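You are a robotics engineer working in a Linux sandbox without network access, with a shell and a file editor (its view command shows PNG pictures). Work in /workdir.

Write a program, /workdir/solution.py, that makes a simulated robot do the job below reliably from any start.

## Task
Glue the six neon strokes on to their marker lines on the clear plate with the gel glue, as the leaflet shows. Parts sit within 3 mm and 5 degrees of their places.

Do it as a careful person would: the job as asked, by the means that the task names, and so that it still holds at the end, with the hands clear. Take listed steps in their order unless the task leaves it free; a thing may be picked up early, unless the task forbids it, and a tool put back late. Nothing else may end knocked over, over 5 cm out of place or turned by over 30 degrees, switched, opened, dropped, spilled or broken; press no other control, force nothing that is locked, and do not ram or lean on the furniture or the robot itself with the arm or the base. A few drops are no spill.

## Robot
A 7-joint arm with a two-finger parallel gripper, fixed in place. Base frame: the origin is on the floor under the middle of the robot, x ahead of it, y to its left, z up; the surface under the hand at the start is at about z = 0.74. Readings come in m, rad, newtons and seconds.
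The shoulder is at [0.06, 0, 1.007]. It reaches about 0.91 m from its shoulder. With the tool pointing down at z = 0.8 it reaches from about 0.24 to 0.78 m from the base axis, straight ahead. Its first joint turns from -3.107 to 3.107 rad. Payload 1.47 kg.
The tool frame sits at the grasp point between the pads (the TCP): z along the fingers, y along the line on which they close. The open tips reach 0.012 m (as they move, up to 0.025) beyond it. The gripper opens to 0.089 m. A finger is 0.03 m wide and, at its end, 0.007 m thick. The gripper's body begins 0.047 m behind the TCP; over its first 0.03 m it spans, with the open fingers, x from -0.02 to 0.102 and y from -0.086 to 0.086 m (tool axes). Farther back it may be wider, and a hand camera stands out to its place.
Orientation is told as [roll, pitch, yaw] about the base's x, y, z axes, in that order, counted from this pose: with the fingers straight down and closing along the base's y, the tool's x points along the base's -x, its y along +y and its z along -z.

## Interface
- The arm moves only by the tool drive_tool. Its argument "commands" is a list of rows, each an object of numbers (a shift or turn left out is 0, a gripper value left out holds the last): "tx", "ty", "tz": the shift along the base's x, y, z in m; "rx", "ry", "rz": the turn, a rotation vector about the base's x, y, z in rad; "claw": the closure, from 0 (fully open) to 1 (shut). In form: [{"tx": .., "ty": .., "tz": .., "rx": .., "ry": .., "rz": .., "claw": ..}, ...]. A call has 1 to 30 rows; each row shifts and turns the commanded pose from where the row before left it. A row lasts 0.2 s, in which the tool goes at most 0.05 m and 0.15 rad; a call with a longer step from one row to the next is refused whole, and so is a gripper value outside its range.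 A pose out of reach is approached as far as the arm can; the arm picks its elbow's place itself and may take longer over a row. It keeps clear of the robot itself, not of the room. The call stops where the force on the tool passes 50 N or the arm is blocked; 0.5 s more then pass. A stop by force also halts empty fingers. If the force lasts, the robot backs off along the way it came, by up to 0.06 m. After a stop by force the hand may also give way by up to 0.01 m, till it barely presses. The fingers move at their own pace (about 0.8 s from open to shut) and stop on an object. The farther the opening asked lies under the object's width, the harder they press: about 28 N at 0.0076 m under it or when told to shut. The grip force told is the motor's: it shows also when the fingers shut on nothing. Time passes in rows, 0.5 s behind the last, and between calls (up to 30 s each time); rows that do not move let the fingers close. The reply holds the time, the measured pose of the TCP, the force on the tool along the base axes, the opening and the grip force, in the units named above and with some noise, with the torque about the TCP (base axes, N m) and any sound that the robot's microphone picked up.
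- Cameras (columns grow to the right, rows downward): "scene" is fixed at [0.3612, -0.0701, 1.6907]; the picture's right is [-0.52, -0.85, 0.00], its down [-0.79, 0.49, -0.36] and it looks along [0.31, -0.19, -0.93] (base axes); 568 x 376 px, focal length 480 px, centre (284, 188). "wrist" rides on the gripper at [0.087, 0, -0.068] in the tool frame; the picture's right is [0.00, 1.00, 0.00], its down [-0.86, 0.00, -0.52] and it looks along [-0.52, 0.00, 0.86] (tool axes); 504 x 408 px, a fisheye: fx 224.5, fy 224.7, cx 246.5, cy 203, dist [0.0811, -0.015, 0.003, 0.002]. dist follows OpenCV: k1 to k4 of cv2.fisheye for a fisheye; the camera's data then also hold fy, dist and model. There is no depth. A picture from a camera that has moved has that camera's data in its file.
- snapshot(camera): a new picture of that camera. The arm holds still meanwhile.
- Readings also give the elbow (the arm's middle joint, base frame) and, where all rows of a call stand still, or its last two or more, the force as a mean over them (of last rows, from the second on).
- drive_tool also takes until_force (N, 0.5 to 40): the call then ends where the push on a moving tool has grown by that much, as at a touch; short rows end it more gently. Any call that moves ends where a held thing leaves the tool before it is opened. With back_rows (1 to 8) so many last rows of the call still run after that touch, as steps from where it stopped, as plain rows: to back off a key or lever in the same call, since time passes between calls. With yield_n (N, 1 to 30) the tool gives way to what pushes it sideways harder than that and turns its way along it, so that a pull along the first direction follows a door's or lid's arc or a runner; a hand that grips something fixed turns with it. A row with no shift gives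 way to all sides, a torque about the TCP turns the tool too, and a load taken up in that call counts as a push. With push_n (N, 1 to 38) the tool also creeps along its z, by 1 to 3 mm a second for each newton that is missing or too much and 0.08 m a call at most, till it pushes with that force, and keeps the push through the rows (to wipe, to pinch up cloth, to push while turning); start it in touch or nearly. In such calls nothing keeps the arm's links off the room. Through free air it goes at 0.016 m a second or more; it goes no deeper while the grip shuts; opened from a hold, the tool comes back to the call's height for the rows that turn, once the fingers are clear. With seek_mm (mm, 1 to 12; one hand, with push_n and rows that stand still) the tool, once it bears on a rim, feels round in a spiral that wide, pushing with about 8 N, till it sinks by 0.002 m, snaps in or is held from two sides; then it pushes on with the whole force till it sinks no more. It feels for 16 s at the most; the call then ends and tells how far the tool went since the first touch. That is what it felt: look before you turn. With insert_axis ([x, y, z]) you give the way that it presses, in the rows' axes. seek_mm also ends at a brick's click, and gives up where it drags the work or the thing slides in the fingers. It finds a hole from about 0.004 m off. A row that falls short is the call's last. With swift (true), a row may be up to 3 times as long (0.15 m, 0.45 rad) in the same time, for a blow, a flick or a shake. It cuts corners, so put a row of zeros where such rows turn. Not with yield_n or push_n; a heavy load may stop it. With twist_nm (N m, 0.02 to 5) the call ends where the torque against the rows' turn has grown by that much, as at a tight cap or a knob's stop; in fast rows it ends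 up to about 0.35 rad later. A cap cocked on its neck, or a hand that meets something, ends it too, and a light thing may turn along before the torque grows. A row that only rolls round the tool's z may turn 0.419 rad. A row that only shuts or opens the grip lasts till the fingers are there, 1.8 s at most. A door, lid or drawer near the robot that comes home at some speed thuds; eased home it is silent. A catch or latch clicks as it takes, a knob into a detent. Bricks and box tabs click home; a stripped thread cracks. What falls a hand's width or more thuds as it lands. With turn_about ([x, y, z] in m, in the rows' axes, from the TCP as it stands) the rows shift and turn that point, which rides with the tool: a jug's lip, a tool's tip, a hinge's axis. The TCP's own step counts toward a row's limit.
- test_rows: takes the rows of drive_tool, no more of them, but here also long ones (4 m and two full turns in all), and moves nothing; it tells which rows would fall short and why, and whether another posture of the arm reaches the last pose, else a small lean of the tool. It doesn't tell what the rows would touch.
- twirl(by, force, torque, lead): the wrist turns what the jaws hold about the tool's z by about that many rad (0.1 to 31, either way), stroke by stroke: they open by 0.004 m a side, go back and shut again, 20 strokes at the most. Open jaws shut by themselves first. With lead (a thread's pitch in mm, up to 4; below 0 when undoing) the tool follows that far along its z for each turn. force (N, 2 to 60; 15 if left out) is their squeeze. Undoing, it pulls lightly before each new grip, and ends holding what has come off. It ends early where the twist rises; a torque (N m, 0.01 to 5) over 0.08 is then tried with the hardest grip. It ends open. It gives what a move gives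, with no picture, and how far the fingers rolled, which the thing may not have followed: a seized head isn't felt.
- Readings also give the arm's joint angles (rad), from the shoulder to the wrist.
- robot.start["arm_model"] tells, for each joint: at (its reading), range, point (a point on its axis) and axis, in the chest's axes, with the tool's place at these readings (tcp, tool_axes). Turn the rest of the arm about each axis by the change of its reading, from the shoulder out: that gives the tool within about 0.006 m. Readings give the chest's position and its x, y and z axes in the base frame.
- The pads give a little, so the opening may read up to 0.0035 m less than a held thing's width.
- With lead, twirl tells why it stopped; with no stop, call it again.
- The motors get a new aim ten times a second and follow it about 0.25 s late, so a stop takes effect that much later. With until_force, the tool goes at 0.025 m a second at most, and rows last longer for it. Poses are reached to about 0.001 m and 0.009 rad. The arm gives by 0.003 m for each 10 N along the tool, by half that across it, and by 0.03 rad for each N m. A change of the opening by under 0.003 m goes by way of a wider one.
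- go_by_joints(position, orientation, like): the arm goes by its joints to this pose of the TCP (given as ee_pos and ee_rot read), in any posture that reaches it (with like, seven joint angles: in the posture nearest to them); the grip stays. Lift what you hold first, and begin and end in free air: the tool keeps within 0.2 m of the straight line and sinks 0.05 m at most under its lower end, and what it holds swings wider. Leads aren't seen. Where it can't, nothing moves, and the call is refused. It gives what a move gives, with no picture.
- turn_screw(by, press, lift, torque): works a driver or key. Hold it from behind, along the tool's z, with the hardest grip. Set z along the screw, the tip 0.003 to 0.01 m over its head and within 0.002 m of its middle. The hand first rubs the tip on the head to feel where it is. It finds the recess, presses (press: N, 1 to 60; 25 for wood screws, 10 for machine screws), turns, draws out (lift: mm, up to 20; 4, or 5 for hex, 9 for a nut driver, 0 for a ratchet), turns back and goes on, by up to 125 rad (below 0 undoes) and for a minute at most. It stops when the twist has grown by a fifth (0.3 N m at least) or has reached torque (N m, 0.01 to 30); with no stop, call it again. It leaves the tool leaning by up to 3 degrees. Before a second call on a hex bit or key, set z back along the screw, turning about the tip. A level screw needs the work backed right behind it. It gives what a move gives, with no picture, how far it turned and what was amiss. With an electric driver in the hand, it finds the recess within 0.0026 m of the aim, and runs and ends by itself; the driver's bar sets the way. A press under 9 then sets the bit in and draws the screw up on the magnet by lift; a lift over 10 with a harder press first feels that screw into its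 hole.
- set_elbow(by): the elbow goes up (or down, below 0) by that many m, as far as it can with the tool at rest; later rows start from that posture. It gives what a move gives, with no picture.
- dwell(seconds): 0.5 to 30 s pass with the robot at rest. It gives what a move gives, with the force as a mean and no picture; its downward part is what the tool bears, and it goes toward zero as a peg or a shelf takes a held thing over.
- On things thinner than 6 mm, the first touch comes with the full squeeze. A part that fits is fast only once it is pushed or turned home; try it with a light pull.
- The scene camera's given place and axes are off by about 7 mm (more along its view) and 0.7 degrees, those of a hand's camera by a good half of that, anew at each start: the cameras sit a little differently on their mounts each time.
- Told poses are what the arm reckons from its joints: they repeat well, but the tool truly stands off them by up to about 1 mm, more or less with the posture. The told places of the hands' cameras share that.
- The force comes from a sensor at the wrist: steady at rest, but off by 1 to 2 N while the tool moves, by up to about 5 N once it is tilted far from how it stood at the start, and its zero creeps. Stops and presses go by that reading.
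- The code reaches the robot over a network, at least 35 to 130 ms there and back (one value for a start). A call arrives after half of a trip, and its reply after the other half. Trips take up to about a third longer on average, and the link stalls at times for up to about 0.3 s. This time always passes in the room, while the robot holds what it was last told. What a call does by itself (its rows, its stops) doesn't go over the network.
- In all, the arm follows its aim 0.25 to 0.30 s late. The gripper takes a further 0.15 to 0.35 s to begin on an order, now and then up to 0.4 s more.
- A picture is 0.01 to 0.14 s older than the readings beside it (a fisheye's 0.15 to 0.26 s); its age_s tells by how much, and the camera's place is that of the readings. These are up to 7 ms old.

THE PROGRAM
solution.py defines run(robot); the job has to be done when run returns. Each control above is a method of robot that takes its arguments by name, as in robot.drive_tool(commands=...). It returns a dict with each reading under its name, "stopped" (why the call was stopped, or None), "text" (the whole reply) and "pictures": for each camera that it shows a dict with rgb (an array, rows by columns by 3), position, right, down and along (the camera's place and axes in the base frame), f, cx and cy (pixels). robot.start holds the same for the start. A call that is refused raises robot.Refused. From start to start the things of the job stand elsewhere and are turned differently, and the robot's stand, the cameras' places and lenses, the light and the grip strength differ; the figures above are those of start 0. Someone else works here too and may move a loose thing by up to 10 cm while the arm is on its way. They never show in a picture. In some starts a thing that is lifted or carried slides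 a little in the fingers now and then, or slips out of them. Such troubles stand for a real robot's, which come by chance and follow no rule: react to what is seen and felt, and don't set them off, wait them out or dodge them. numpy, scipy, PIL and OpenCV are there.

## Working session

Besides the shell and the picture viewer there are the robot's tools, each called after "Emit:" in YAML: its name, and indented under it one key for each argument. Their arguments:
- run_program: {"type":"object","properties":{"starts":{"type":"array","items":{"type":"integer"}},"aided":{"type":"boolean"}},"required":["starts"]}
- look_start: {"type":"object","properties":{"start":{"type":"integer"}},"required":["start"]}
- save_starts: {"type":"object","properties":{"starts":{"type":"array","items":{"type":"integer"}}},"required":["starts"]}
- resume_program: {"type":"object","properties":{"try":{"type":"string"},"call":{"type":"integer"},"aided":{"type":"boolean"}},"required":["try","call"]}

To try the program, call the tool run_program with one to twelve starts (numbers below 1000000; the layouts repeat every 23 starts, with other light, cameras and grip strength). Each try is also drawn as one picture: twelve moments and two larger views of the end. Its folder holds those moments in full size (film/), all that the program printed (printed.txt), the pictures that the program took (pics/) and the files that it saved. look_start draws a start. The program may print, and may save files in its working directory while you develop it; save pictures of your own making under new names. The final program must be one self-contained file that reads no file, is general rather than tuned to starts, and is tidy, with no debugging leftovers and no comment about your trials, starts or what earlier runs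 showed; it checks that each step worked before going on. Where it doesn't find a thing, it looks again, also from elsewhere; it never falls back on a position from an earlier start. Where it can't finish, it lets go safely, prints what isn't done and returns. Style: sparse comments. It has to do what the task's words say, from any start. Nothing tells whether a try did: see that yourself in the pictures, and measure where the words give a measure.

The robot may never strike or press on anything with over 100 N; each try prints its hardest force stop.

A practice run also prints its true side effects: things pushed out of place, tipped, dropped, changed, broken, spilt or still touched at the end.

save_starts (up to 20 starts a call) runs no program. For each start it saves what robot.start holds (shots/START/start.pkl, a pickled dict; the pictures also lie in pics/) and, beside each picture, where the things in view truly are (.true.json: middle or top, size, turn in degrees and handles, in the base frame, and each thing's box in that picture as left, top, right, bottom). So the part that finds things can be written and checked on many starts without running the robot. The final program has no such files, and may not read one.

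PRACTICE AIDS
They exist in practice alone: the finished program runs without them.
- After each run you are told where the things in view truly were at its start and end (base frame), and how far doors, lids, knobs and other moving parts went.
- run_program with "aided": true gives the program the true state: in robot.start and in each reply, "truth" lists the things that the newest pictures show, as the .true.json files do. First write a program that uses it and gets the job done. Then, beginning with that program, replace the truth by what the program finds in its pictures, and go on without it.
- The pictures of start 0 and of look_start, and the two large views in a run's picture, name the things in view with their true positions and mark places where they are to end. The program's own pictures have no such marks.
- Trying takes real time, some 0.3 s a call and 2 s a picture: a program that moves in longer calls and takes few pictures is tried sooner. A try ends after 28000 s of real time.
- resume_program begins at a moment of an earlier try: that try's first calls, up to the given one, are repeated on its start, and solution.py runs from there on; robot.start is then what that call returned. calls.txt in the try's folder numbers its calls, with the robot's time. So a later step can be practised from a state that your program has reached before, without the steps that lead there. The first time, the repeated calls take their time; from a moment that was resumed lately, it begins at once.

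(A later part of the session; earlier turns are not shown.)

```bash
cd /workdir; ls; ls src dev runs; wc -l src/*.py; cat dev/build.sh
```

```text
dev
pics
runs
shots
solution.py
src
start0
dev:
base.py
build.sh
cam.py
dbg.py
exp_bond.py
exp_bond2.py
exp_bond3.py
exp_bond4.py
exp_post.py
exp_survey.py
load.py
mont.py
ov.py
t1.py
t10.py
t11.py
t12.py
t13.py
t14.py
t15.py
t16.py
t2.py
t3.py
t4.py
t5.py
t6.py
t7.py
t8.py
t9.py

runs:
003_start0
004_start0
005_start0
006_start0
007_start0
008_start0
009_start0
010_start0
011_start0
012_start0
013_start1
013_start4
014_start4
015_start0
015_start1
015_start10
015_start11
015_start2
015_start3
015_start4
015_start5
015_start6
015_start7
015_start8
015_start9
016_start12
016_start13
016_start14
016_start15
016_start16
016_start17
016_start18
016_start19
016_start20
016_start21
016_start22

src:
10_head.py
20_view.py
30_strokes.py
35_things.py
50_arm.py
60_room.py
70_job.py
  224 src/10_head.py
  210 src/20_view.py
  122 src/30_strokes.py
   49 src/35_things.py
  158 src/50_arm.py
  199 src/60_room.py
  390 src/70_job.py
 1352 total
#!/bin/bash
# build.sh [final | extra.py ...]
cd /workdir
python3 - "$@" <<'P'
import sys,glob
final=sys.argv[1:]==['final']
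files=sorted(glob.glob('src/*.py'))+([] if final else ['dev/dbg.py']+sys.argv[1:])
text='\n\n\n'.join(open(f).read().strip('\n') for f in files)+'\n'
if final: text=''.join(l for l in text.splitlines(True) if not l.rstrip().endswith('# dbg'))
open('solution.py','w').write(text)
P
python3 -c "exec(open('/workdir/solution.py').read())"
```

```bash
cd /workdir; cat src/10_head.py src/20_view.py
```

```text
"""Glue the six neon strokes of the cocktail sign on to their marker lines."""
from copy import copy
from functools import cached_property, lru_cache
from itertools import islice

import cv2
import numpy as np
from scipy.ndimage import map_coordinates
from scipy.optimize import least_squares
from scipy.spatial import cKDTree
from scipy.spatial.transform import Rotation

MM = 0.001
UP = np.array([0.0, 0.0, 1.0])
TABLE_Z = 0.74
PLATE_RISE = 7 * MM
SHOULDER = np.array([0.06, 0.0, 1.007])
MAX_OPENING = 0.0888


class Trouble(Exception):
    """A step did not work."""


# ---------------------------------------------------------------- geometry

def pose(position=(0, 0, 0), rotation=None):
    T = np.eye(4)
    T[:3, 3] = position
    if rotation is not None:
        T[:3, :3] = rotation
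    return T


def turn(axis, angle):
    return Rotation.from_euler(axis, angle).as_matrix()


def flat_pose(x, y, z, yaw):
    return pose((x, y, z), turn("z", yaw))


def nudge(v):
    return pose(v[:3], Rotation.from_rotvec(v[3:6]).as_matrix())


def inverse(T):
    return pose(-T[:3, :3].T @ T[:3, 3], T[:3, :3].T)


def apply(T, points):
    return np.asarray(points) @ T[:3, :3].T + T[:3, 3]


def shifted(T, by):
    return pose(T[:3, 3] + by, T[:3, :3])


def yaw_of(T):
    return np.arctan2(T[1, 0], T[0, 0])


def wrap(angle):
    return (angle + np.pi) % (2 * np.pi) - np.pi


def norm(v):
    return np.linalg.norm(v, axis=-1)


def at_height(xy, z):
    xy = np.asarray(xy, float)
    return np.concatenate([xy, np.broadcast_to(z, xy.shape[:-1])[..., None]], axis=-1)


DOWN = np.diag([-1.0, 1.0, -1.0])


def hand(position, yaw, lean=0.0):
    """Tool pose; the camera looks along yaw, and lean swings the fingertips that way."""
    return pose(position, turn("z", yaw) @ turn("y", -lean) @ DOWN)


def bearing(position):
    return np.arctan2(position[1] - SHOULDER[1], position[0] - SHOULDER[0])


def outward(position):
    a = bearing(position)
    return np.array([np.cos(a), np.sin(a), 0.0])


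# ---------------------------------------------------------------- the sign

def arc(centre, radius, angles):
    return np.asarray(centre) + radius * np.c_[np.cos(angles), np.sin(angles)]


def bent(a, b, c, radius):
    a, b, c = (np.array(p, float) for p in (a, b, c))
    u, v = (a - b) / norm(a - b), (c - b) / norm(c - b)
    half = np.arccos(u @ v) / 2
    centre = b + (u + v) / norm(u + v) * radius / np.sin(half)
    first, last = (np.arctan2(*(b + w * radius / np.tan(half) - centre)[::-1]) for w in (u, v))
    return np.vstack([a, arc(centre, radius, first + wrap(last - first) * np.linspace(0, 1, 6)), c])


HALF_WIDTH, HEIGHT = 4 * MM, 16 * MM
LEVELS = np.array([0, 3, 6, 9, 12, 13.2, 14.3, 15.2, 15.8]) * MM


def half_width(z):
    return np.sqrt(np.maximum(HALF_WIDTH ** 2 - np.maximum(z - HEIGHT + HALF_WIDTH, 0) ** 2, 0))


class Stroke:
    """A wall with a round top. Its frame is the plate's, moved to the middle of its foot.

    dots are shares of its length. A hold is a place on the wall (mm from the start, or from the end
    if below 0) or, across the curl, a direction and a shift."""

    def __init__(self, name, colour, line_mm, dots, holds):
        self.name, self.colour = name, colour
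        line = np.array(line_mm, float) * MM
        self.runs = np.r_[0, np.cumsum(norm(np.diff(line, axis=0)))]
        self.length = self.runs[-1]
        self.straight = len(line) == 2
        self.line = line
        middle = self.along(np.linspace(0, self.length, 50))[0].mean(0)
        self.line = line - middle
        self.home = pose(at_height(middle, 0))
        self.homes = [self.home, self.home @ flat_pose(0, 0, 0, np.pi)] if self.straight else [self.home]
        self.dots = np.array(dots) * self.length
        self.holds = [self._wall_hold(h * MM) if np.isscalar(h) else self._span_hold(*h) for h in holds]
        self.spine = self.along(np.linspace(0, self.length, int(self.length / (2 * MM)) + 1))[0]
        self.core = at_height(self.spine[1:-1], HEIGHT / 2)
        self.hull = self.skin([0.0], 5 * MM)

    def _wall_hold(self, s):
        p, t = self.along(s % self.length)
        return flat_pose(*p, 0, np.arctan2(t[1], t[0])), 2 * HALF_WIDTH

    def _span_hold(self, degrees, shift_mm):
        centre = at_height(CURL_CENTRE * MM, 0) - self.home[:3, 3]
        place = pose(centre, turn("z", np.radians(degrees + 90))) @ pose((shift_mm * MM, 0, 0))
        return place, 2 * (CURL_RADIUS * MM + HALF_WIDTH)

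    def along(self, s):
        def point(q):
            return np.stack([np.interp(q, self.runs, self.line[:, k]) for k in (0, 1)], axis=-1)

        tangent = point(s + 1.5 * MM) - point(s - 1.5 * MM)
        return point(s), tangent / norm(tangent)[..., None]

    def offsets(self, xy):
        """How far points lie aside of the line, and beyond its ends."""
        legs = np.diff(self.line, axis=0) / np.diff(self.runs)[:, None]
        starts = self.line[:-1]
        ahead = xy @ legs.T - (starts * legs).sum(1)
        normals = legs[:, ::-1] * [1, -1]
        aside = xy @ normals.T - (starts * normals).sum(1)
        gaps = np.hypot(aside, ahead - np.clip(ahead, 0, np.diff(self.runs)))
        leg = gaps.argmin(-1)[..., None]
        gap, aside, run = (np.take_along_axis(a, leg, -1)[..., 0] for a in (gaps, aside, ahead + self.runs[:-1]))
        beyond = np.maximum(-run, run - self.length)
        return np.where(beyond > 0, np.abs(aside), gap), beyond

    def gaps(self, origin, rays):
        """How far these rays pass by; below 0 where they meet the stroke."""
        sink = np.maximum(-rays[:, 2:], 0.05)
        aside, beyond = self.offsets(origin[:2] + rays[:, None, :2] * ((origin[2] - LEVELS) / sink)[..., None])
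        return np.maximum(aside - half_width(LEVELS), beyond).min(1)

    def could_cover(self, points):
        return 0.6 < np.sqrt(points.var(0).sum() / self.spine.var(0).sum()) < 1.9

    def rough_yaw(self, points):
        return min(np.radians(np.arange(0, 360, 8)),
                   key=lambda a: (cKDTree(self.spine).query(points @ turn("z", a)[:2, :2])[0] ** 2).sum())

    def skin(self, levels, step=1.5 * MM):
        p, t = self.along(np.linspace(0, self.length, int(self.length / step) + 1))
        n = t[:, ::-1] * [1, -1]
        return np.vstack([at_height(p + side * half_width(z) * n, z) for z in levels for side in (-1, 1)])


CURL_CENTRE, CURL_RADIUS = np.array([-58.0, 52.0]), 21
STROKES = [
    Stroke("blue vee", "blue", bent((-58, 25), (0, -33), (58, 25), 12), (0.12, 0.5, 0.88), (42, -42, 22, -22)),
    Stroke("long blue stroke", "blue", [(-62, 40), (62, 40)], (0.2, 0.5, 0.8), (62, 45, -45, 25, -25)),
    Stroke("short green stroke", "green", [(0, -38), (0, -72)], (0.27, 0.73), (17,)),
    Stroke("long green stroke", "green", [(-36, -83), (36, -83)], (0.2, 0.8), (36, 13, -13, 8, -8)),
    Stroke("orange curl", "orange", arc(CURL_CENTRE, CURL_RADIUS, np.radians(np.linspace(-5, 205, 15))),
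           (0.25, 0.75), ((10, 0), (12, 5), (14, 7))),
    Stroke("pink hook", "pink", bent((12, 50), (28, 78), (66, 84), 15), (0.3, 0.8), (-15, -11, 10, 13, 16)),
]


class Bottle:
    """The glue bottle's yellow body from height low up. Its frame is at the nozzle's tip."""
    name, colour = "glue bottle", "yellow"
    RADIUS, TOP, ROUNDING = 13.1 * MM, 97 * MM, 2.5 * MM

    def __init__(self, low):
        self.low = low
        self.core = at_height(np.zeros((12, 2)), np.linspace(low + 6 * MM, self.TOP - 6 * MM, 12))
        self.hull = np.vstack([(0, 0, 0), at_height(arc((0, 0), self.RADIUS, np.arange(6)), low)])

    def gaps(self, origin, rays):
        nearest = -(rays[:, :2] @ origin[:2]) / np.maximum(norm(rays[:, :2]) ** 2, 0.01)
        p = origin + rays[:, None] * (nearest[:, None] + np.linspace(-0.04, 0.04, 41))[..., None]
        q = np.stack([norm(p[..., :2]) - self.RADIUS, np.maximum(p[..., 2] - self.TOP, self.low - p[..., 2])], -1)
        q += self.ROUNDING
        return (norm(np.maximum(q, 0)) + np.minimum(q.max(-1), 0) - self.ROUNDING).min(1)

    def could_cover(self, points):
        return 10 * MM < np.sqrt(points.var(0).sum()) < 80 * MM

    def rough_yaw(self, points):
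        return 0.0


BOTTLE, BOTTLE_IN_HOLDER = Bottle(32.5 * MM), Bottle(44.5 * MM)
HOLDER_FLOOR, HOLDER_DEPTH = 12 * MM, 48 * MM
# ---------------------------------------------------------------- pictures

class View:
    """A picture with its camera. mount is the shared correction of that camera's told pose."""

    def __init__(self, picture, mount, tool):
        self.rgb = np.asarray(picture["rgb"])
        u, _, vt = np.linalg.svd(np.array([picture[k] for k in ("right", "down", "along")], float).T)
        self.told = pose(picture["position"], u @ vt)
        self.mount, self.tool = mount, tool
        self.focal = np.array([picture["f"], picture.get("fy", picture["f"])], float)
        self.centre = np.array([picture["cx"], picture["cy"]], float)
        self.fisheye = np.array(picture["dist"], float) if picture.get("model") == "fisheye" else None
        self.size = np.array(self.rgb.shape[1::-1])

    @property
    def camera(self):
        return self.told @ nudge(self.mount)

    @cached_property
    def table_light(self):
        return np.percentile(self.rgb[::4, ::4].max(2), 75)

    @cached_property
    def shade(self):
        return cv2.GaussianBlur(self.rgb.astype(np.float32), (0, 0), 0.6).max(2) / self.table_light

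    @cached_property
    def chroma(self):
        """Red against green and blue against both, where 0 is the table's tint."""
        log = np.log(cv2.GaussianBlur(self.rgb.astype(np.float32), (0, 0), 0.6) + 6)
        chroma = log @ np.array([[1, -0.5], [-1, -0.5], [0, 1]], np.float32)
        return chroma - np.median(chroma[self.shade > 0.4][::7], axis=0)

    def _stretch(self, angle):
        return 1 + angle ** 2 * np.polyval(self.fisheye[::-1], angle ** 2)

    def project(self, points):
        q = apply(inverse(self.camera), points)
        if self.fisheye is None:
            return q[..., :2] / np.maximum(q[..., 2:], 1e-3) * self.focal + self.centre
        r = norm(q[..., :2]) + 1e-12
        angle = np.minimum(np.arctan2(r, q[..., 2]), 1.6)
        return q[..., :2] * (angle * self._stretch(angle) / r)[..., None] * self.focal + self.centre

    def local_rays(self, pixels):
        m = (np.asarray(pixels, float) - self.centre) / self.focal
        r = norm(m) + 1e-12
        angle = np.arctan(r)
        if self.fisheye is not None:
            for _ in range(10):
                angle = r / self._stretch(angle)
        return at_height(m * (np.sin(angle) / r)[..., None], np.cos(angle))

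    def rays(self, pixels):
        return self.local_rays(pixels) @ self.camera[:3, :3].T

    def on_level(self, pixels, z):
        origin, d = self.camera[:3, 3], self.rays(pixels)
        return origin + d * ((z - origin[2]) / np.minimum(d[..., 2:], -0.02))

    def sample(self, image, pixels):
        return map_coordinates(image, [pixels[..., 1], pixels[..., 0]], order=1, mode="nearest")

    def warp(self, image, points):
        pixels = self.project(points).astype(np.float32)
        return cv2.remap(image, pixels[..., 0], pixels[..., 1], cv2.INTER_LINEAR)


# ---------------------------------------------------------------- the plate

AREA_LOW, AREA_HIGH = np.array([0.15, -0.8]), np.array([1.1, 0.8])


def area_grid(step, z):
    x, y = (np.arange(AREA_LOW[k], AREA_HIGH[k], step) for k in (0, 1))
    return at_height(np.stack(np.meshgrid(x, y, indexing="ij"), axis=-1), z)


def spot_plate(view):
    """Match the marker drawing in a picture seen from above; gives (score, x, y, yaw)."""
    step, half = 2 * MM, 62
    grid = area_grid(step, TABLE_Z + PLATE_RISE)
    top = view.warp(view.rgb[..., 1].astype(np.float32), grid) + 4
    ground = cv2.morphologyEx(top, cv2.MORPH_CLOSE, np.ones((7, 7)))
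    dark = cv2.GaussianBlur(np.clip(1 - top / ground - 0.1, 0, 0.5), (0, 0), 1.6)
    dark += np.random.default_rng(0).normal(0, 0.01, dark.shape).astype(np.float32)

    def match(yaw, image, corner):
        template = np.zeros((2 * half + 1,) * 2, np.float32)
        for s in STROKES:
            p = apply(flat_pose(0, 0, 0, yaw) @ s.home, at_height(s.line, 0))[:, 1::-1] / step + half
            cv2.polylines(template, [np.int32(p * 16)], False, 1.0, 2, shift=4)
        scores = cv2.matchTemplate(image, cv2.GaussianBlur(template, (0, 0), 1.6), cv2.TM_CCOEFF_NORMED)
        return scores.max(), corner + np.unravel_index(scores.argmax(), scores.shape), yaw

    _, cell, yaw = max((match(a, dark, np.zeros(2, int)) for a in np.radians(np.arange(0, 360, 6))),
                       key=lambda m: m[0])
    corner = np.maximum(cell - 5, 0)
    patch = dark[corner[0]:cell[0] + 2 * half + 6, corner[1]:cell[1] + 2 * half + 6]
    score, cell, yaw = max((match(yaw + a, patch, corner) for a in np.radians(np.arange(-4, 5))),
                           key=lambda m: m[0])
    return (score, *(AREA_LOW + (cell + half) * step), yaw)


def line_probes(stroke):
    """Points on a marker line, the way to search from each, and which of them are its ends."""
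    p, t = stroke.along(np.arange(4 * MM, stroke.length - 3 * MM, 4 * MM))
    ends, out = stroke.along(np.array([0, stroke.length]))
    return (np.vstack([p, ends]) + stroke.home[:2, 3],
            np.vstack([t[:, ::-1] * [1, -1], out * [[-1], [1]]]),
            np.arange(len(p) + 2) >= len(p))


def dark_line_offset(profile, is_end):
    """Index of a dark line's middle, or of its end, in a profile with 0.25 mm steps."""
    if is_end:
        dark, light = np.median(profile[:12]), profile[-20:-8]
        level = (dark + np.median(light)) / 2
        k = np.argmax(profile > level)
        if dark > 0.55 * np.median(light) or light.min() < 0.8 * np.median(light) or k < 8:
            return None
        return k - (profile[k] - level) / (profile[k] - profile[k - 1])
    k = np.argmin(profile[10:-10]) + 10
    dim, bright = sorted((profile[:k].max(), profile[k:].max()))
    if profile[k] >= 0.55 * dim or dim < 0.7 * bright:
        return None
    level = (profile[k] + dim) / 2
    a, b = k - np.argmax(profile[k::-1] > level), k + np.argmax(profile[k:] > level)
    a = a + (profile[a] - level) / (profile[a] - profile[a + 1])
    b = b - (profile[b] - level) / (profile[b] - profile[b - 1])
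    return (a + b) / 2 if 14 < b - a < 28 else None


def line_marks(view, plate, strokes):
    """Where the bare lines show in a picture: plate points, search ways and camera rays."""
    points, ways, is_end = (np.concatenate(a) for a in zip(*map(line_probes, strokes)))
    steps = np.arange(-32, 33) * 0.25 * MM
    pixels = view.project(apply(plate, at_height(points[:, None] + ways[:, None] * steps[:, None], 0)))
    profiles = view.sample(view.rgb[..., 1].astype(float), pixels)
    sharp = norm(pixels[:, -1] - pixels[:, 0]) > 8
    inside = np.all((pixels > 0) & (pixels < view.size - 1), axis=(1, 2))
    found, seen = [], []
    for i in np.flatnonzero(sharp & inside):
        k = dark_line_offset(profiles[i], is_end[i])
        if k is not None:
            found.append(i)
            seen.append([np.interp(k, np.arange(len(steps)), pixels[i, :, c]) for c in (0, 1)])
    return points[found], ways[found], view.local_rays(np.reshape(seen, (-1, 2)))


def line_misfit(camera, plate, marks):
    points, ways, rays = marks
    T = inverse(plate) @ camera
    d = rays @ T[:3, :3].T
    hit = T[:2, 3] - d[:, :2] * T[2, 3] / d[:, 2:]
    return ((hit - points) * ways).sum(1) / MM


def slide_on_lines(view, plate, strokes):
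    """The plate pose, shifted by up to 2 cm to where this picture shows its lines."""
    points, ways, is_end = (np.concatenate(a) for a in zip(*map(line_probes, strokes)))
    span = np.arange(-20, 21, 2) * MM
    shifts = np.stack(np.meshgrid(span, span), axis=-1).reshape(-1, 1, 2)
    left, middle, right = (
        np.log(view.sample(view.rgb[..., 1] + 8.0, view.project(apply(plate, at_height(
            points[~is_end] + side * ways[~is_end] + shifts, 0))))) for side in (-6 * MM, 0, 6 * MM))
    score = np.clip(np.minimum(left, right) - middle, 0, 1).sum(1)
    return plate @ pose(at_height(shifts[score.argmax(), 0], 0))


def calibrate(views, plate, level_known):
    """Fit the plate's pose and the wrist camera's mount to the lines in several pictures."""
    mount, level = views[0].mount, plate[2, 3]
    for k in range(4):
        marks = [line_marks(v, plate if k else slide_on_lines(v, plate, STROKES), STROKES) for v in views]

        def unpack(x):
            return x[:6], plate @ flat_pose(*x[6:])

        def misfit(x):
            m, p = unpack(x)
            prior = np.r_[m / np.repeat([0.02, 0.04], 3), (p[2, 3] - level) / (0.02 * MM if level_known else 0.01)]
            return np.concatenate([line_misfit(v.told @ nudge(m), p, k) for v, k in zip(views, marks)] + [prior])

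        fit = least_squares(misfit, np.r_[mount, np.zeros(4)], loss="soft_l1", f_scale=0.3, x_scale=MM)
        mount[:], plate = unpack(fit.x)
    good = int((np.abs(fit.fun) < 0.6).sum())
    if good < 40 * len(views) or good < 0.75 * len(fit.fun):
        raise Trouble("the marker lines do not show clearly")
    return plate


def track_plate(view, plate, strokes):
    """The plate's pose, trimmed by the lines of these strokes, and how many marks bear it out."""
    spread = np.array([1.5 * MM, 1.5 * MM, 0.004])
    marks = line_marks(view, plate, strokes)

    def place(x):
        return plate @ flat_pose(*(x * spread)[:2], 0, x[2] * spread[2])

    fit = least_squares(lambda x: np.r_[line_misfit(view.camera, place(x), marks), x / 2], np.zeros(3),
                        loss="soft_l1", f_scale=0.3)
    return place(fit.x), int((np.abs(fit.fun[:-3]) < 0.7).sum())


def dot_shows(view, plate, stroke, s):
    """Whether the line is covered by something pale at this place."""
    spots = stroke.along(s + np.arange(-3, 4) * MM)[0]
    return view.sample(view.shade, view.project(apply(plate @ stroke.home, at_height(spots, MM)))).max() > 0.55
```

```bash
cd /workdir; cat src/30_strokes.py src/35_things.py
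```

```text
# ---------------------------------------------------------------- finding coloured things

TINTS = {"blue": (-0.45, 0.65), "green": (-0.62, -0.08), "pink": (0.52, 0.1), "orange": (0.5, -0.8),
         "yellow": (0.13, -1.3)}


def colour_mask(view, colour, closing):
    tint = np.array(TINTS[colour])
    along, across = (view.chroma @ w / (tint @ tint) for w in (tint, tint[::-1] * [1, -1]))
    mask = (along > 0.42) & (np.abs(across) < 0.1 + 0.22 * along)
    return cv2.morphologyEx(mask.astype(np.uint8), cv2.MORPH_CLOSE, np.ones((closing, closing), np.uint8))


def trace(view, contour):
    """Outline pixels moved to the middle of their colour step, and which may be a hiding thing's edge."""
    way = (np.roll(contour, -2, 0) - np.roll(contour, 2, 0))[:, ::-1] * [-1, 1]
    way = way / (norm(way)[:, None] + 1e-6)
    pixels = (contour[:, None] + way[:, None] * np.arange(-1.5, 4.1, 0.5)[:, None]).astype(np.float32)
    profile = cv2.remap(view.rgb.astype(np.float32), pixels[..., 0], pixels[..., 1], cv2.INTER_LINEAR)
    apart = norm(profile - profile[:, -1:])
    apart /= apart[:, :7].max(1, keepdims=True) + 1e-6
    reach = np.clip(0.5 * np.clip(2 * apart[:, 1:] - 0.5, 0, 1).sum(1) - 1.25, -0.5, 2.5)
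    light = profile.max(2) / view.table_light
    doubtful = (light[:, -3:].min(1) < 0.3) | (light[:, 4:].min(1) < np.minimum(0.25, 0.7 * light[:, 0]))
    doubtful |= np.any((contour < 3) | (contour > view.size - 4), axis=1)
    return contour + way * np.where(doubtful, 0, reach)[:, None], doubtful


def contours(mask):
    found = cv2.findContours(mask, cv2.RETR_EXTERNAL, cv2.CHAIN_APPROX_NONE)[0]
    return [c[:, 0] for c in found if cv2.contourArea(c) >= 10]


class Outline:
    """The edge of some coloured spots in one picture, for fitting a shape to."""

    def __init__(self, view, mask, spots):
        pixels, doubtful = (np.concatenate(a) for a in zip(*(trace(view, c) for c in spots)))
        every = len(pixels) // 250 + 1
        self.view, self.mask, self.origin = view, mask, view.camera[:3, 3]
        self.rays, self.doubtful = view.rays(pixels[::every]), doubtful[::every]

    def gaps(self, shape, T):
        return shape.gaps(apply(inverse(T), self.origin), self.rays @ T[:3, :3])

    def keep(self, chosen):
        self.rays, self.doubtful = self.rays[chosen], self.doubtful[chosen]

    def fit(self, shape, start, spread, axes=np.eye(3)):
        """The best pose near start; spread tells how far it may be shifted and turned about these axes."""
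        free = np.flatnonzero(spread)
        weight = np.sqrt(max(len(self.rays) / 60, 1))

        def place(x):
            step = np.zeros(6)
            step[free] = x[1:] * np.asarray(spread)[free]
            return start @ nudge(np.r_[axes @ step[:3], axes @ step[3:]])

        def misfit(x):
            gaps = self.gaps(shape, place(x)) / MM - 0.3 * x[0]
            gaps = np.where(self.doubtful, np.maximum(gaps - 0.3, 0), gaps)
            return np.r_[gaps / (0.25 + gaps ** 2) ** 0.25 * 2, weight * x]

        return place(least_squares(misfit, np.zeros(len(free) + 1), xtol=1e-3, ftol=1e-3, max_nfev=25).x)

    def agreement(self, shape, T):
        """0 to 1: the share of the outline that lies on the shape's, times that of the shape in colour."""
        allowed = 0.5 * MM + 0.8 * norm(T[:3, 3] - self.origin) / self.view.focal[0]
        on_edge = np.abs(self.gaps(shape, T)[~self.doubtful]) < allowed
        core = self.view.project(apply(T, shape.core))
        coloured = self.view.sample(self.mask, core) > 0
        lit = self.view.sample(self.view.shade, core) > 0.3
        return on_edge.sum() / (len(on_edge) + 1) * coloured.sum() / max((coloured | lit).sum(), 1)


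ON_LEVEL = (0.02, 0.02, 0, 0, 0, 0.5)
SEATED = (1.5 * MM, MM, 0.7 * MM, 0.01, 0.015, 0.03)
SLID = (8 * MM, MM, 6 * MM, 0.02, 0.2, 0.1)


def sightings(shape, view, z):
    """(score, pose) for each spot that could be this shape, standing at height z."""
    mask, found = colour_mask(view, shape.colour, 3), []
    for spot in contours(mask):
        points = view.on_level(spot[::len(spot) // 100 + 1], z + shape.core[:, 2].mean())[:, :2]
        middle = points.mean(0)
        if norm(middle - SHOULDER[:2]) > 1.0 or not shape.could_cover(points - middle):
            continue
        outline = Outline(view, mask, [spot])
        T = outline.fit(shape, flat_pose(*middle, z, shape.rough_yaw(points - middle)), ON_LEVEL)
        found.append((outline.agreement(shape, T) * (1 - outline.doubtful.mean()), T))
    return found


def find(shape, views, z):
    """Where the pictures agree that the shape stands, or None."""
    seen = [s for view in views for s in sightings(shape, view, z) if s[0] > 0.5]

    def support(sighting):
        return sum(score ** 4 for score, T in seen if norm(T[:3, 3] - sighting[1][:3, 3]) < 8 * MM) + sighting[0]

    best = max(seen, key=support, default=None)
    return best[1] if best and support(best) > 1.2 else None


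def refit(shape, view, start, spread, others=(), axes=np.eye(3)):
    """(agreement, pose) of a shape that is expected near start; others are look-alikes with their poses."""
    mask = colour_mask(view, shape.colour, 7)
    core = cKDTree(view.project(apply(start, shape.core)))
    spots = [c for c in contours(mask) if core.query(c)[0].min() < 40]
    if not spots:
        return 0.0, start
    outline, T = Outline(view, mask, spots), start
    for other, place in others:
        if other.colour == shape.colour:
            outline.keep(outline.gaps(other, place) > 1.5 * MM)
    for limit in (12 * MM, 4 * MM):
        outline.keep(outline.gaps(shape, T) < limit)
        if (~outline.doubtful).sum() < 12:
            return 0.0, start
        T = outline.fit(shape, start if limit > 5 * MM else T, spread, axes)
    return outline.agreement(shape, T), T
# ---------------------------------------------------------------- finding the other things

LEAFLET_WIDTH, LEAFLET_HEIGHT, LEAFLET_SLOPE = 0.42, 0.265, 0.625
CELL = 4 * MM


def past_the_hand(views):
    """1 at the pixels that the hand leaves free in these wrist pictures."""
    hidden = np.percentile([v.shade for v in views], 80, axis=0) < 0.4
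    hidden[int(0.84 * len(hidden)):] = True
    return cv2.erode((~hidden).astype(np.float32), np.ones((9, 9)), borderValue=0)


def bare_table(views):
    """Which cells of area_grid some picture shows to be bare table."""
    grid, free = area_grid(CELL, TABLE_Z), past_the_hand(views)
    bare = [v.warp(free * (v.shade > 0.55) * (norm(v.chroma) < 0.3), grid) > 0.5 for v in views]
    return np.any(bare, axis=0)


def find_leaflets(views, plate):
    """Poses of the leaflets' lower edges: where print on a leaning plane agrees between the pictures."""
    free = past_the_hand(views)
    images = [np.dstack([np.log(v.shade + 0.1), free]) for v in views]
    xs, ys = plate[0, 3] + np.arange(0.1, 0.4, CELL), plate[1, 3] + np.arange(-0.8, 0.8, CELL)
    y, h = np.meshgrid(ys, np.arange(0.03, 0.2, CELL))

    def likeness(x):
        marks = []
        for view, image in zip(views, images):
            face = view.warp(image, np.stack([x + h * LEAFLET_SLOPE, y, TABLE_Z + h], axis=-1))
            soft = cv2.GaussianBlur(face, (0, 0), 2)
            marks.append(np.tanh(8 * (face[..., 0] - soft[..., 0])) * (soft[..., 1] > 0.97))
        return (np.sum(marks, 0) ** 2 - np.square(marks).sum(0)).mean(0)

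    ridge = np.array([likeness(x) for x in xs], np.float32)
    ridge = np.clip(ridge - cv2.blur(ridge, (1, 11)), -0.3, 0.3)
    half, yaws, scores = int(LEAFLET_WIDTH / 2 / CELL), np.radians(np.arange(-15, 16)), []
    for yaw in yaws:
        edge = np.zeros((2 * half + 1,) * 2, np.float32)
        ends = half + np.outer([-1, 1], [np.cos(yaw), -np.sin(yaw)]) * half
        cv2.polylines(edge, [np.int32(ends * 16)], False, 1.0, shift=4)
        scores.append(cv2.filter2D(ridge, -1, edge / edge.sum(), borderType=cv2.BORDER_CONSTANT))
    scores, found = np.array(scores), []
    while scores.max() > 0.09:
        k, i, j = np.unravel_index(scores.argmax(), scores.shape)
        found.append(flat_pose(xs[i], ys[j], TABLE_Z, yaws[k]))
        scores[:, :, max(j - 2 * half, 0):j + 2 * half] = 0
    return found
```

```bash
cd /workdir; cat src/50_arm.py src/60_room.py
```

```text
# ---------------------------------------------------------------- the arm

def spare_reach(T):
    """How much the arm could still stretch at this tool pose."""
    flange = T[..., :3, 3] - 0.247 * T[..., :3, 2] - SHOULDER
    along = (flange * T[..., :3, 2]).sum(-1)
    across = np.sqrt(np.maximum(norm(flange) ** 2 - along ** 2, 0))
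    return 0.649 - np.hypot(along, across - 0.076)


def to_polar(T):
    """Radius, bearing, height, tilt (two parts) and winding of a tool pose, about the first joint.

    The last joint can't wind through 0, where the camera points at the robot."""
    b = bearing(T[:3, 3])
    R = turn("z", -b) @ T[:3, :3] @ DOWN
    tilt = np.cross(UP, R[:, 2])
    tilt *= np.arccos(np.clip(R[2, 2], -1, 1)) / (norm(tilt) + 1e-12)
    winding = yaw_of(Rotation.from_rotvec(-tilt).as_matrix() @ R) % (2 * np.pi)
    return np.array([norm(T[:2, 3] - SHOULDER[:2]), b, T[2, 3], tilt[0], tilt[1], winding])


def from_polar(v):
    position = [SHOULDER[0] + v[0] * np.cos(v[1]), SHOULDER[1] + v[0] * np.sin(v[1]), v[2]]
    tilt = Rotation.from_rotvec([v[3], v[4], 0]).as_matrix()
    return pose(position, turn("z", v[1]) @ tilt @ turn("z", v[5]) @ DOWN)


def within_reach(T, spare=0.012):
    for _ in range(60):
        if spare_reach(T) >= spare:
            break
        T = shifted(T, -4 * MM * outward(T[:3, 3]))
    return T


def sweep(start, end, height, pull):
    """Poses from one polar pose to another, raised to height and pulled towards the robot between."""
    span = np.abs(end - start)
    n = int(np.ceil(max(np.hypot(span[0], span[1] * max(start[0], end[0])) / 0.04,
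                        (abs(end[5] + end[1] - start[5] - start[1]) + norm(span[3:5])) / 0.125, 1)))
    poses = []
    for share in np.linspace(0, 1, n + 1):
        v = start + share * (end - start)
        v[0] = min(v[0], max(max(start[0], end[0]) - pull, 0.4))
        v[2] = max(v[2], height)
        poses.append(within_reach(from_polar(v)))
    return poses


def change(A, B):
    return np.r_[B[:3, 3] - A[:3, 3], Rotation.from_matrix(B[:3, :3] @ A[:3, :3].T).as_rotvec()]


def in_steps(poses, step):
    """The way through these poses, cut into steps that fit a row."""
    way = poses[:1]
    for A, B in zip(poses, poses[1:]):
        d = change(A, B)
        n = int(np.ceil(max(norm(d[:3]) / step, norm(d[3:]) / 0.14) - 1e-6))
        way += [pose(A[:3, 3] + d[:3] * k / n, Rotation.from_rotvec(d[3:] * k / n).as_matrix() @ A[:3, :3])
                for k in range(1, n + 1)]
    return way


def rows_for(poses):
    return [dict(zip(("tx", "ty", "tz", "rx", "ry", "rz"), change(A, B).tolist())) for A, B in zip(poses, poses[1:])]


def claw(opening):
    return float(np.clip(1 - opening / MAX_OPENING, 0, 1))


class Arm:
    def __init__(self, robot):
        self.robot = robot
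        self.reading = robot.start
        self.aim = self.tool
        self.mounts = {"wrist": np.zeros(6), "scene": np.zeros(6)}

    @property
    def tool(self):
        return pose(self.reading["ee_pos"], turn("xyz", self.reading["ee_rot"]) @ DOWN)

    @property
    def opening(self):
        return self.reading["opening"]

    @property
    def time(self):
        return self.reading["time_s"]

    @property
    def polar(self):
        v = to_polar(self.aim)
        v[5] += 2 * np.pi * np.round((np.pi - self.reading["joint angles"][6] - v[5]) / (2 * np.pi))
        return v

    def view(self, picture, camera):
        return View(picture, self.mounts[camera], self.tool)

    def look(self, camera="wrist"):
        return dbg_look(self, camera)  # dbg
        return self.view(self.robot.snapshot(camera=camera)["pictures"][camera], camera)

    def wait(self, seconds):
        self.reading = self.robot.dwell(seconds=seconds)
        return np.array(self.reading["mean force"])

    def follow(self, poses, step=0.045, opening=None, rest=0, **options):
        """Drive through the poses, then rest for some rows; tells whether the arm got there."""
        rows = rows_for(in_steps([self.aim] + poses, step)) + [{"tz": 0.0} for _ in range(rest)] or [{"tz": 0.0}]
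        if opening is not None:
            rows[0]["claw"] = claw(opening)
        self.aim = poses[-1]
        for k in range(0, len(rows), 30):
            self.reading = self.robot.drive_tool(commands=rows[k:k + 30], **options)
            if self.reading["stopped"]:
                break
        off = change(self.aim, self.tool)
        failed = bool(self.reading["stopped"]) or norm(off[:3]) > 4 * MM or norm(off[3:]) > 0.03
        if failed:
            self.aim = self.tool if norm(off[3:]) > 0.03 else shifted(self.aim, off[:3])
        return not failed

    def move(self, poses, step=0.045, **options):
        if not self.follow(poses, step, **options):
            raise Trouble(f"the arm did not get there ({self.reading['stopped'] or 'out of reach'})")

    def rise(self, height, **options):
        self.move([shifted(self.aim, height * UP)], 0.02, **options)

    def feel(self, goal, force=2.0, step=2.5 * MM):
        """Go gently towards the goal; tells whether something was touched."""
        return not self.follow([goal], step, until_force=force)

    def refold(self, T):
        """Go by the joints into the plain posture, elbow up."""
        v = to_polar(T)
        self.reading = self.robot.go_by_joints(
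            position=T[:3, 3].tolist(), like=[v[1], 0.2, 0.0, 1.8, 0.0, 1.1, np.pi - v[5]],
            orientation=Rotation.from_matrix(T[:3, :3] @ DOWN).as_euler("xyz").tolist())
        self.aim = self.tool

    def can_follow(self, poses):
        picks = [self.aim] + poses[::-1][::len(poses) // 30 + 1][::-1]
        return "fall short" not in self.robot.test_rows(commands=rows_for(picks))["text"]

    def settle(self, point, goal):
        """Trim the aim until this point of the tool frame stands at the goal."""
        for _ in range(2):
            error = goal - apply(self.tool, point)
            if norm(error) < 0.7 * MM:
                break
            self.move([shifted(self.aim, 0.8 * error)])

    def fingers(self, opening):
        self.reading = self.robot.drive_tool(commands=[{"claw": claw(opening)}])
# ---------------------------------------------------------------- the room and the hand in it

PLATE_HALF = np.array([0.112, 0.117])
CLUTTER_HEIGHT = 30 * MM
TIP_RISE, FINGER_HALF = 5 * MM, 15 * MM


def finger_reach(opening):
    return 0.025 - 0.013 * (max(opening - 0.015, 0) / (MAX_OPENING - 0.015)) ** 2


def box_points(x, y, z, step):
    sides = [np.linspace(a, b, int(np.ceil((b - a) / step)) + 1) for a, b in (x, y, z)]
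    p = np.stack(np.meshgrid(*sides), axis=-1).reshape(-1, 3)
    return p[np.any((p == p.min(0)) | (p == p.max(0)), axis=1)]


@lru_cache
def hand_points(opening):
    half, tip = opening / 2, finger_reach(opening)
    wing = max(0.065, half + 0.044)
    finger = np.vstack([box_points((-FINGER_HALF, FINGER_HALF), (half, half + 0.0065), (0, tip), 5 * MM),
                        box_points((-0.01, 0.01), (half, half + 0.013), (-0.012, tip - 0.011), 7 * MM),
                        box_points((-0.018, 0.018), (half, half + 0.02), (-0.042, -0.012), 0.015)])
    return np.vstack([finger, finger * [1, -1, 1],
                      box_points((-0.02, 0.02), (-wing, wing), (-0.077, -0.044), 0.012),
                      box_points((-0.035, 0.035), (-0.068, 0.068), (-0.12, -0.077), 0.02),
                      box_points((0.02, 0.104), (-0.03, 0.03), (-0.1, -0.047), 0.02),
                      box_points((-0.055, 0.055), (-0.055, 0.055), (-0.32, -0.12), 0.04)])


class Room:
    """What stands where."""

    def __init__(self, plate, holder, leaflets, bare):
        self.plate, self.holder, self.leaflets = plate, holder, leaflets
        self.strokes = {}
        self.bare = bare
        self.to_clutter = None

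    @property
    def table(self):
        return self.plate[2, 3] - PLATE_RISE

    def with_stroke(self, stroke, T):
        room = copy(self)
        room.strokes = {**self.strokes, stroke: T}
        return room

    def note_clutter(self):
        """Whatever is neither bare table nor one of the known things counts as low clutter."""
        grid = area_grid(CELL, self.table)
        known = np.all(np.abs(apply(inverse(self.plate), grid)[..., :2]) < PLATE_HALF + CELL, axis=-1)
        for stroke, T in self.strokes.items():
            known |= stroke.offsets(apply(inverse(T), grid)[..., :2])[0] < 12 * MM
        self.bare |= known
        clutter = cv2.morphologyEx((~self.bare).astype(np.uint8), cv2.MORPH_OPEN, np.ones((3, 3), np.uint8))
        self.to_clutter = (cv2.distanceTransform(1 - clutter, cv2.DIST_L2, 5) - 1) * CELL

    def clearance(self, points, ignore=()):
        """The least room between these points and anything, beyond a margin that suits that thing."""
        h = points[:, 2] - self.table
        gaps = [h.min() - 1.2 * MM]
        for leaflet in self.leaflets:
            p = apply(inverse(leaflet), points)
            face = (h * LEAFLET_SLOPE - p[:, 0]) / np.hypot(1, LEAFLET_SLOPE)
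            gaps.append(np.max([face - 5 * MM, np.abs(p[:, 1]) - LEAFLET_WIDTH / 2 - 0.03,
                                h - LEAFLET_HEIGHT - 0.01], axis=0).min())
        aside = norm(points[:, :2] - self.holder[:2, 3])
        gaps.append(np.maximum(aside - 0.026, h - HOLDER_FLOOR - HOLDER_DEPTH - 2 * MM).min())
        if BOTTLE not in ignore:
            gaps.append(np.maximum(aside - 0.021, h - HOLDER_FLOOR - BOTTLE.TOP - 8 * MM).min())
        low, h = points[h < 0.06], h[h < 0.06]
        if len(low):
            outside = (np.abs(apply(inverse(self.plate), low)[:, :2]) - PLATE_HALF).max(1)
            gaps.append(np.maximum(outside, h - PLATE_RISE - 1.5 * MM).min())
            cells = ((low[:, :2] - AREA_LOW) / CELL).T
            gaps.append(np.maximum(map_coordinates(self.to_clutter, cells, order=1), h - CLUTTER_HEIGHT).min())
            for stroke, T in self.strokes.items():
                p = apply(inverse(T), low)
                p = p[norm(p) < 0.1]
                if stroke not in ignore and len(p):
                    aside, beyond = stroke.offsets(p[:, :2])
                    gaps.append(np.max([aside - HALF_WIDTH, beyond, p[:, 2] - HEIGHT], axis=0).min() - 1.5 * MM)
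        return min(gaps)

    def allows(self, T, opening, ignore=(), rise=0.0):
        """Whether the hand can stand at T, and go straight up from there by rise."""
        top = shifted(T, rise * UP)
        if min(spare_reach(T), spare_reach(top)) < 0.012 or not 0.25 < to_polar(T)[5] < 2 * np.pi - 0.25:
            return False
        return all(self.clearance(apply(P, hand_points(opening)), ignore) >= 0 for P in (T, top))


# ---------------------------------------------------------------- choosing grips

LEANS = (0, 0.15, 0.3, 0.45, 0.6, -0.15, -0.3, -0.45, -0.6)
ROLLS = (0.15, -0.15, 0.3, -0.3, 0.4, -0.4, 0.5, -0.5)
LIFT = 0.04
BOTTLE_GRIP_HEIGHT, BOTTLE_LIFT = 0.084, 0.06


class Grip:
    """A way to hold a stroke. Rolled, the hand takes it from the side and tips it into line."""

    def __init__(self, stroke, rank, flip, lean, roll=0.0):
        place, self.width = stroke.holds[rank]
        self.stroke, self.roll = stroke, roll
        self.spread, self.slack = self.width + (0.009 if roll else 0.014), self.width + 0.005
        tip, slant, band = finger_reach(self.width), abs(lean), 5 * MM
        ahead = min(band / max(np.tan(slant), 1e-6), 2 * FINGER_HALF / np.cos(slant) - band * np.tan(slant))
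        corner = -np.copysign((ahead - band * np.tan(slant)) / 2, lean)
        rise = TIP_RISE - 2 * MM * min(slant / 0.3, 1)
        lowest = np.array([np.copysign(FINGER_HALF, lean), 0, tip])
        self.place = place @ flat_pose(0, 0, 0, flip)
        self.upright = hand((corner, 0, rise), 0, lean) @ pose(-lowest)
        self.cost = 0.25 * rank + 2.5 * slant + 6 * abs(roll)

    def holding(self, T):
        """The tool's pose when it holds the stroke standing at T."""
        return T @ self.place @ self.upright

    def taking(self, T):
        if not self.roll:
            return self.holding(T)
        rolled = pose((0, 0, HEIGHT / 2), turn("x", self.roll)) @ pose((0, 0, -HEIGHT / 2)) @ self.upright
        sunk = min(apply(rolled, hand_points(self.spread))[:, 2].min() - 1.5 * MM, 0)
        return T @ self.place @ shifted(rolled, -sunk * UP)

    def can_take(self, room, T):
        return room.allows(self.taking(T), self.spread, [self.stroke] if self.roll else [], LIFT)

    def can_leave(self, room, T):
        return room.allows(self.holding(T), self.slack, [self.stroke], LIFT)


def grips(stroke, rolls=(0.0,)):
    return [Grip(stroke, rank, flip, lean, roll) for rank in range(len(stroke.holds))
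            for flip in (0, np.pi) for lean in LEANS for roll in rolls]


def placing_ways(room, stroke):
    """Each grip and home with which the stroke can be stood on its line."""
    return [(grip, home) for grip in grips(stroke) for home in stroke.homes
            if grip.can_leave(room, room.plate @ home)]


def direct_way(room, ways, T):
    """The best of these ways that can also take the stroke at T, or None."""
    def cost(way):
        grip, home = way
        return grip.cost + 0.12 * abs(to_polar(grip.taking(T))[5] - to_polar(grip.holding(room.plate @ home))[5])

    return next((way for way in sorted(ways, key=cost) if way[0].can_take(room, T)), None)


def free_spots(room, stroke, near):
    """Bare places on the table in easy reach, the nearest first."""
    b = bearing(room.plate[:3, 3])
    spots = [from_polar([r, b + a, room.table, 0, 0, 1])[:3, 3]
             for r in np.arange(0.38, 0.65, 0.04) for a in np.arange(-0.8, 0.81, 0.08)]
    reach = norm(stroke.spine).max() + 0.035
    disc = at_height(np.vstack([arc((0, 0), r, np.arange(0, 6.28, 0.2)) for r in np.arange(0, reach, 0.008)]), 4 * MM)
    spots.sort(key=lambda p: norm(p - near) + norm(p - room.plate[:3, 3]))
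    return (p for p in spots if room.clearance(p + disc, [stroke]) > 0)


def resting_place(room, stroke, ways, can_leave, near):
    """A pose on the table where the stroke can be left and then taken to its line; None if there is none."""
    for spot in islice(free_spots(room, stroke, near), 6):
        for yaw in np.radians([0, 30, -30, 60, -60, 90, -90, 120, -120, 150, -150, 180]):
            T = pose(spot, room.plate[:3, :3] @ turn("z", yaw))
            if can_leave(T) and direct_way(room.with_stroke(stroke, T), ways, T):
                return T
    return None


def staging_way(room, stroke, ways, T):
    """A grip that takes the stroke at T and a better place to leave it."""
    takers = (g for g in sorted(grips(stroke, (0.0, *ROLLS)), key=lambda g: g.cost) if g.can_take(room, T))
    for grip in islice(takers, 5):
        rest = resting_place(room, stroke, ways, lambda R: grip.can_leave(room, R), T[:3, 3])
        if rest is not None:
            return grip, rest
    raise Trouble(f"the {stroke.name} lies where the hand cannot take it")


def bottle_ways(room, dots):
    """Hand poses, in the bottle's frame, and windings that reach the holder and all these dots."""
    for lean in np.arange(0.4, 0.95, 0.05):
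        grip = hand((0, 0, BOTTLE_GRIP_HEIGHT), 0, lean)
        for winding in (0.3, -0.3, 0.6, -0.6):
            if all(room.allows(bottle_at(p, winding) @ grip, 0.05, [BOTTLE], rise)
                   for p, rise in [(room.holder[:3, 3], BOTTLE_LIFT)] + [(p, LIFT) for p in dots]):
                yield grip, winding


def bottle_at(tip, winding):
    return flat_pose(*tip, bearing(tip) + winding)
```

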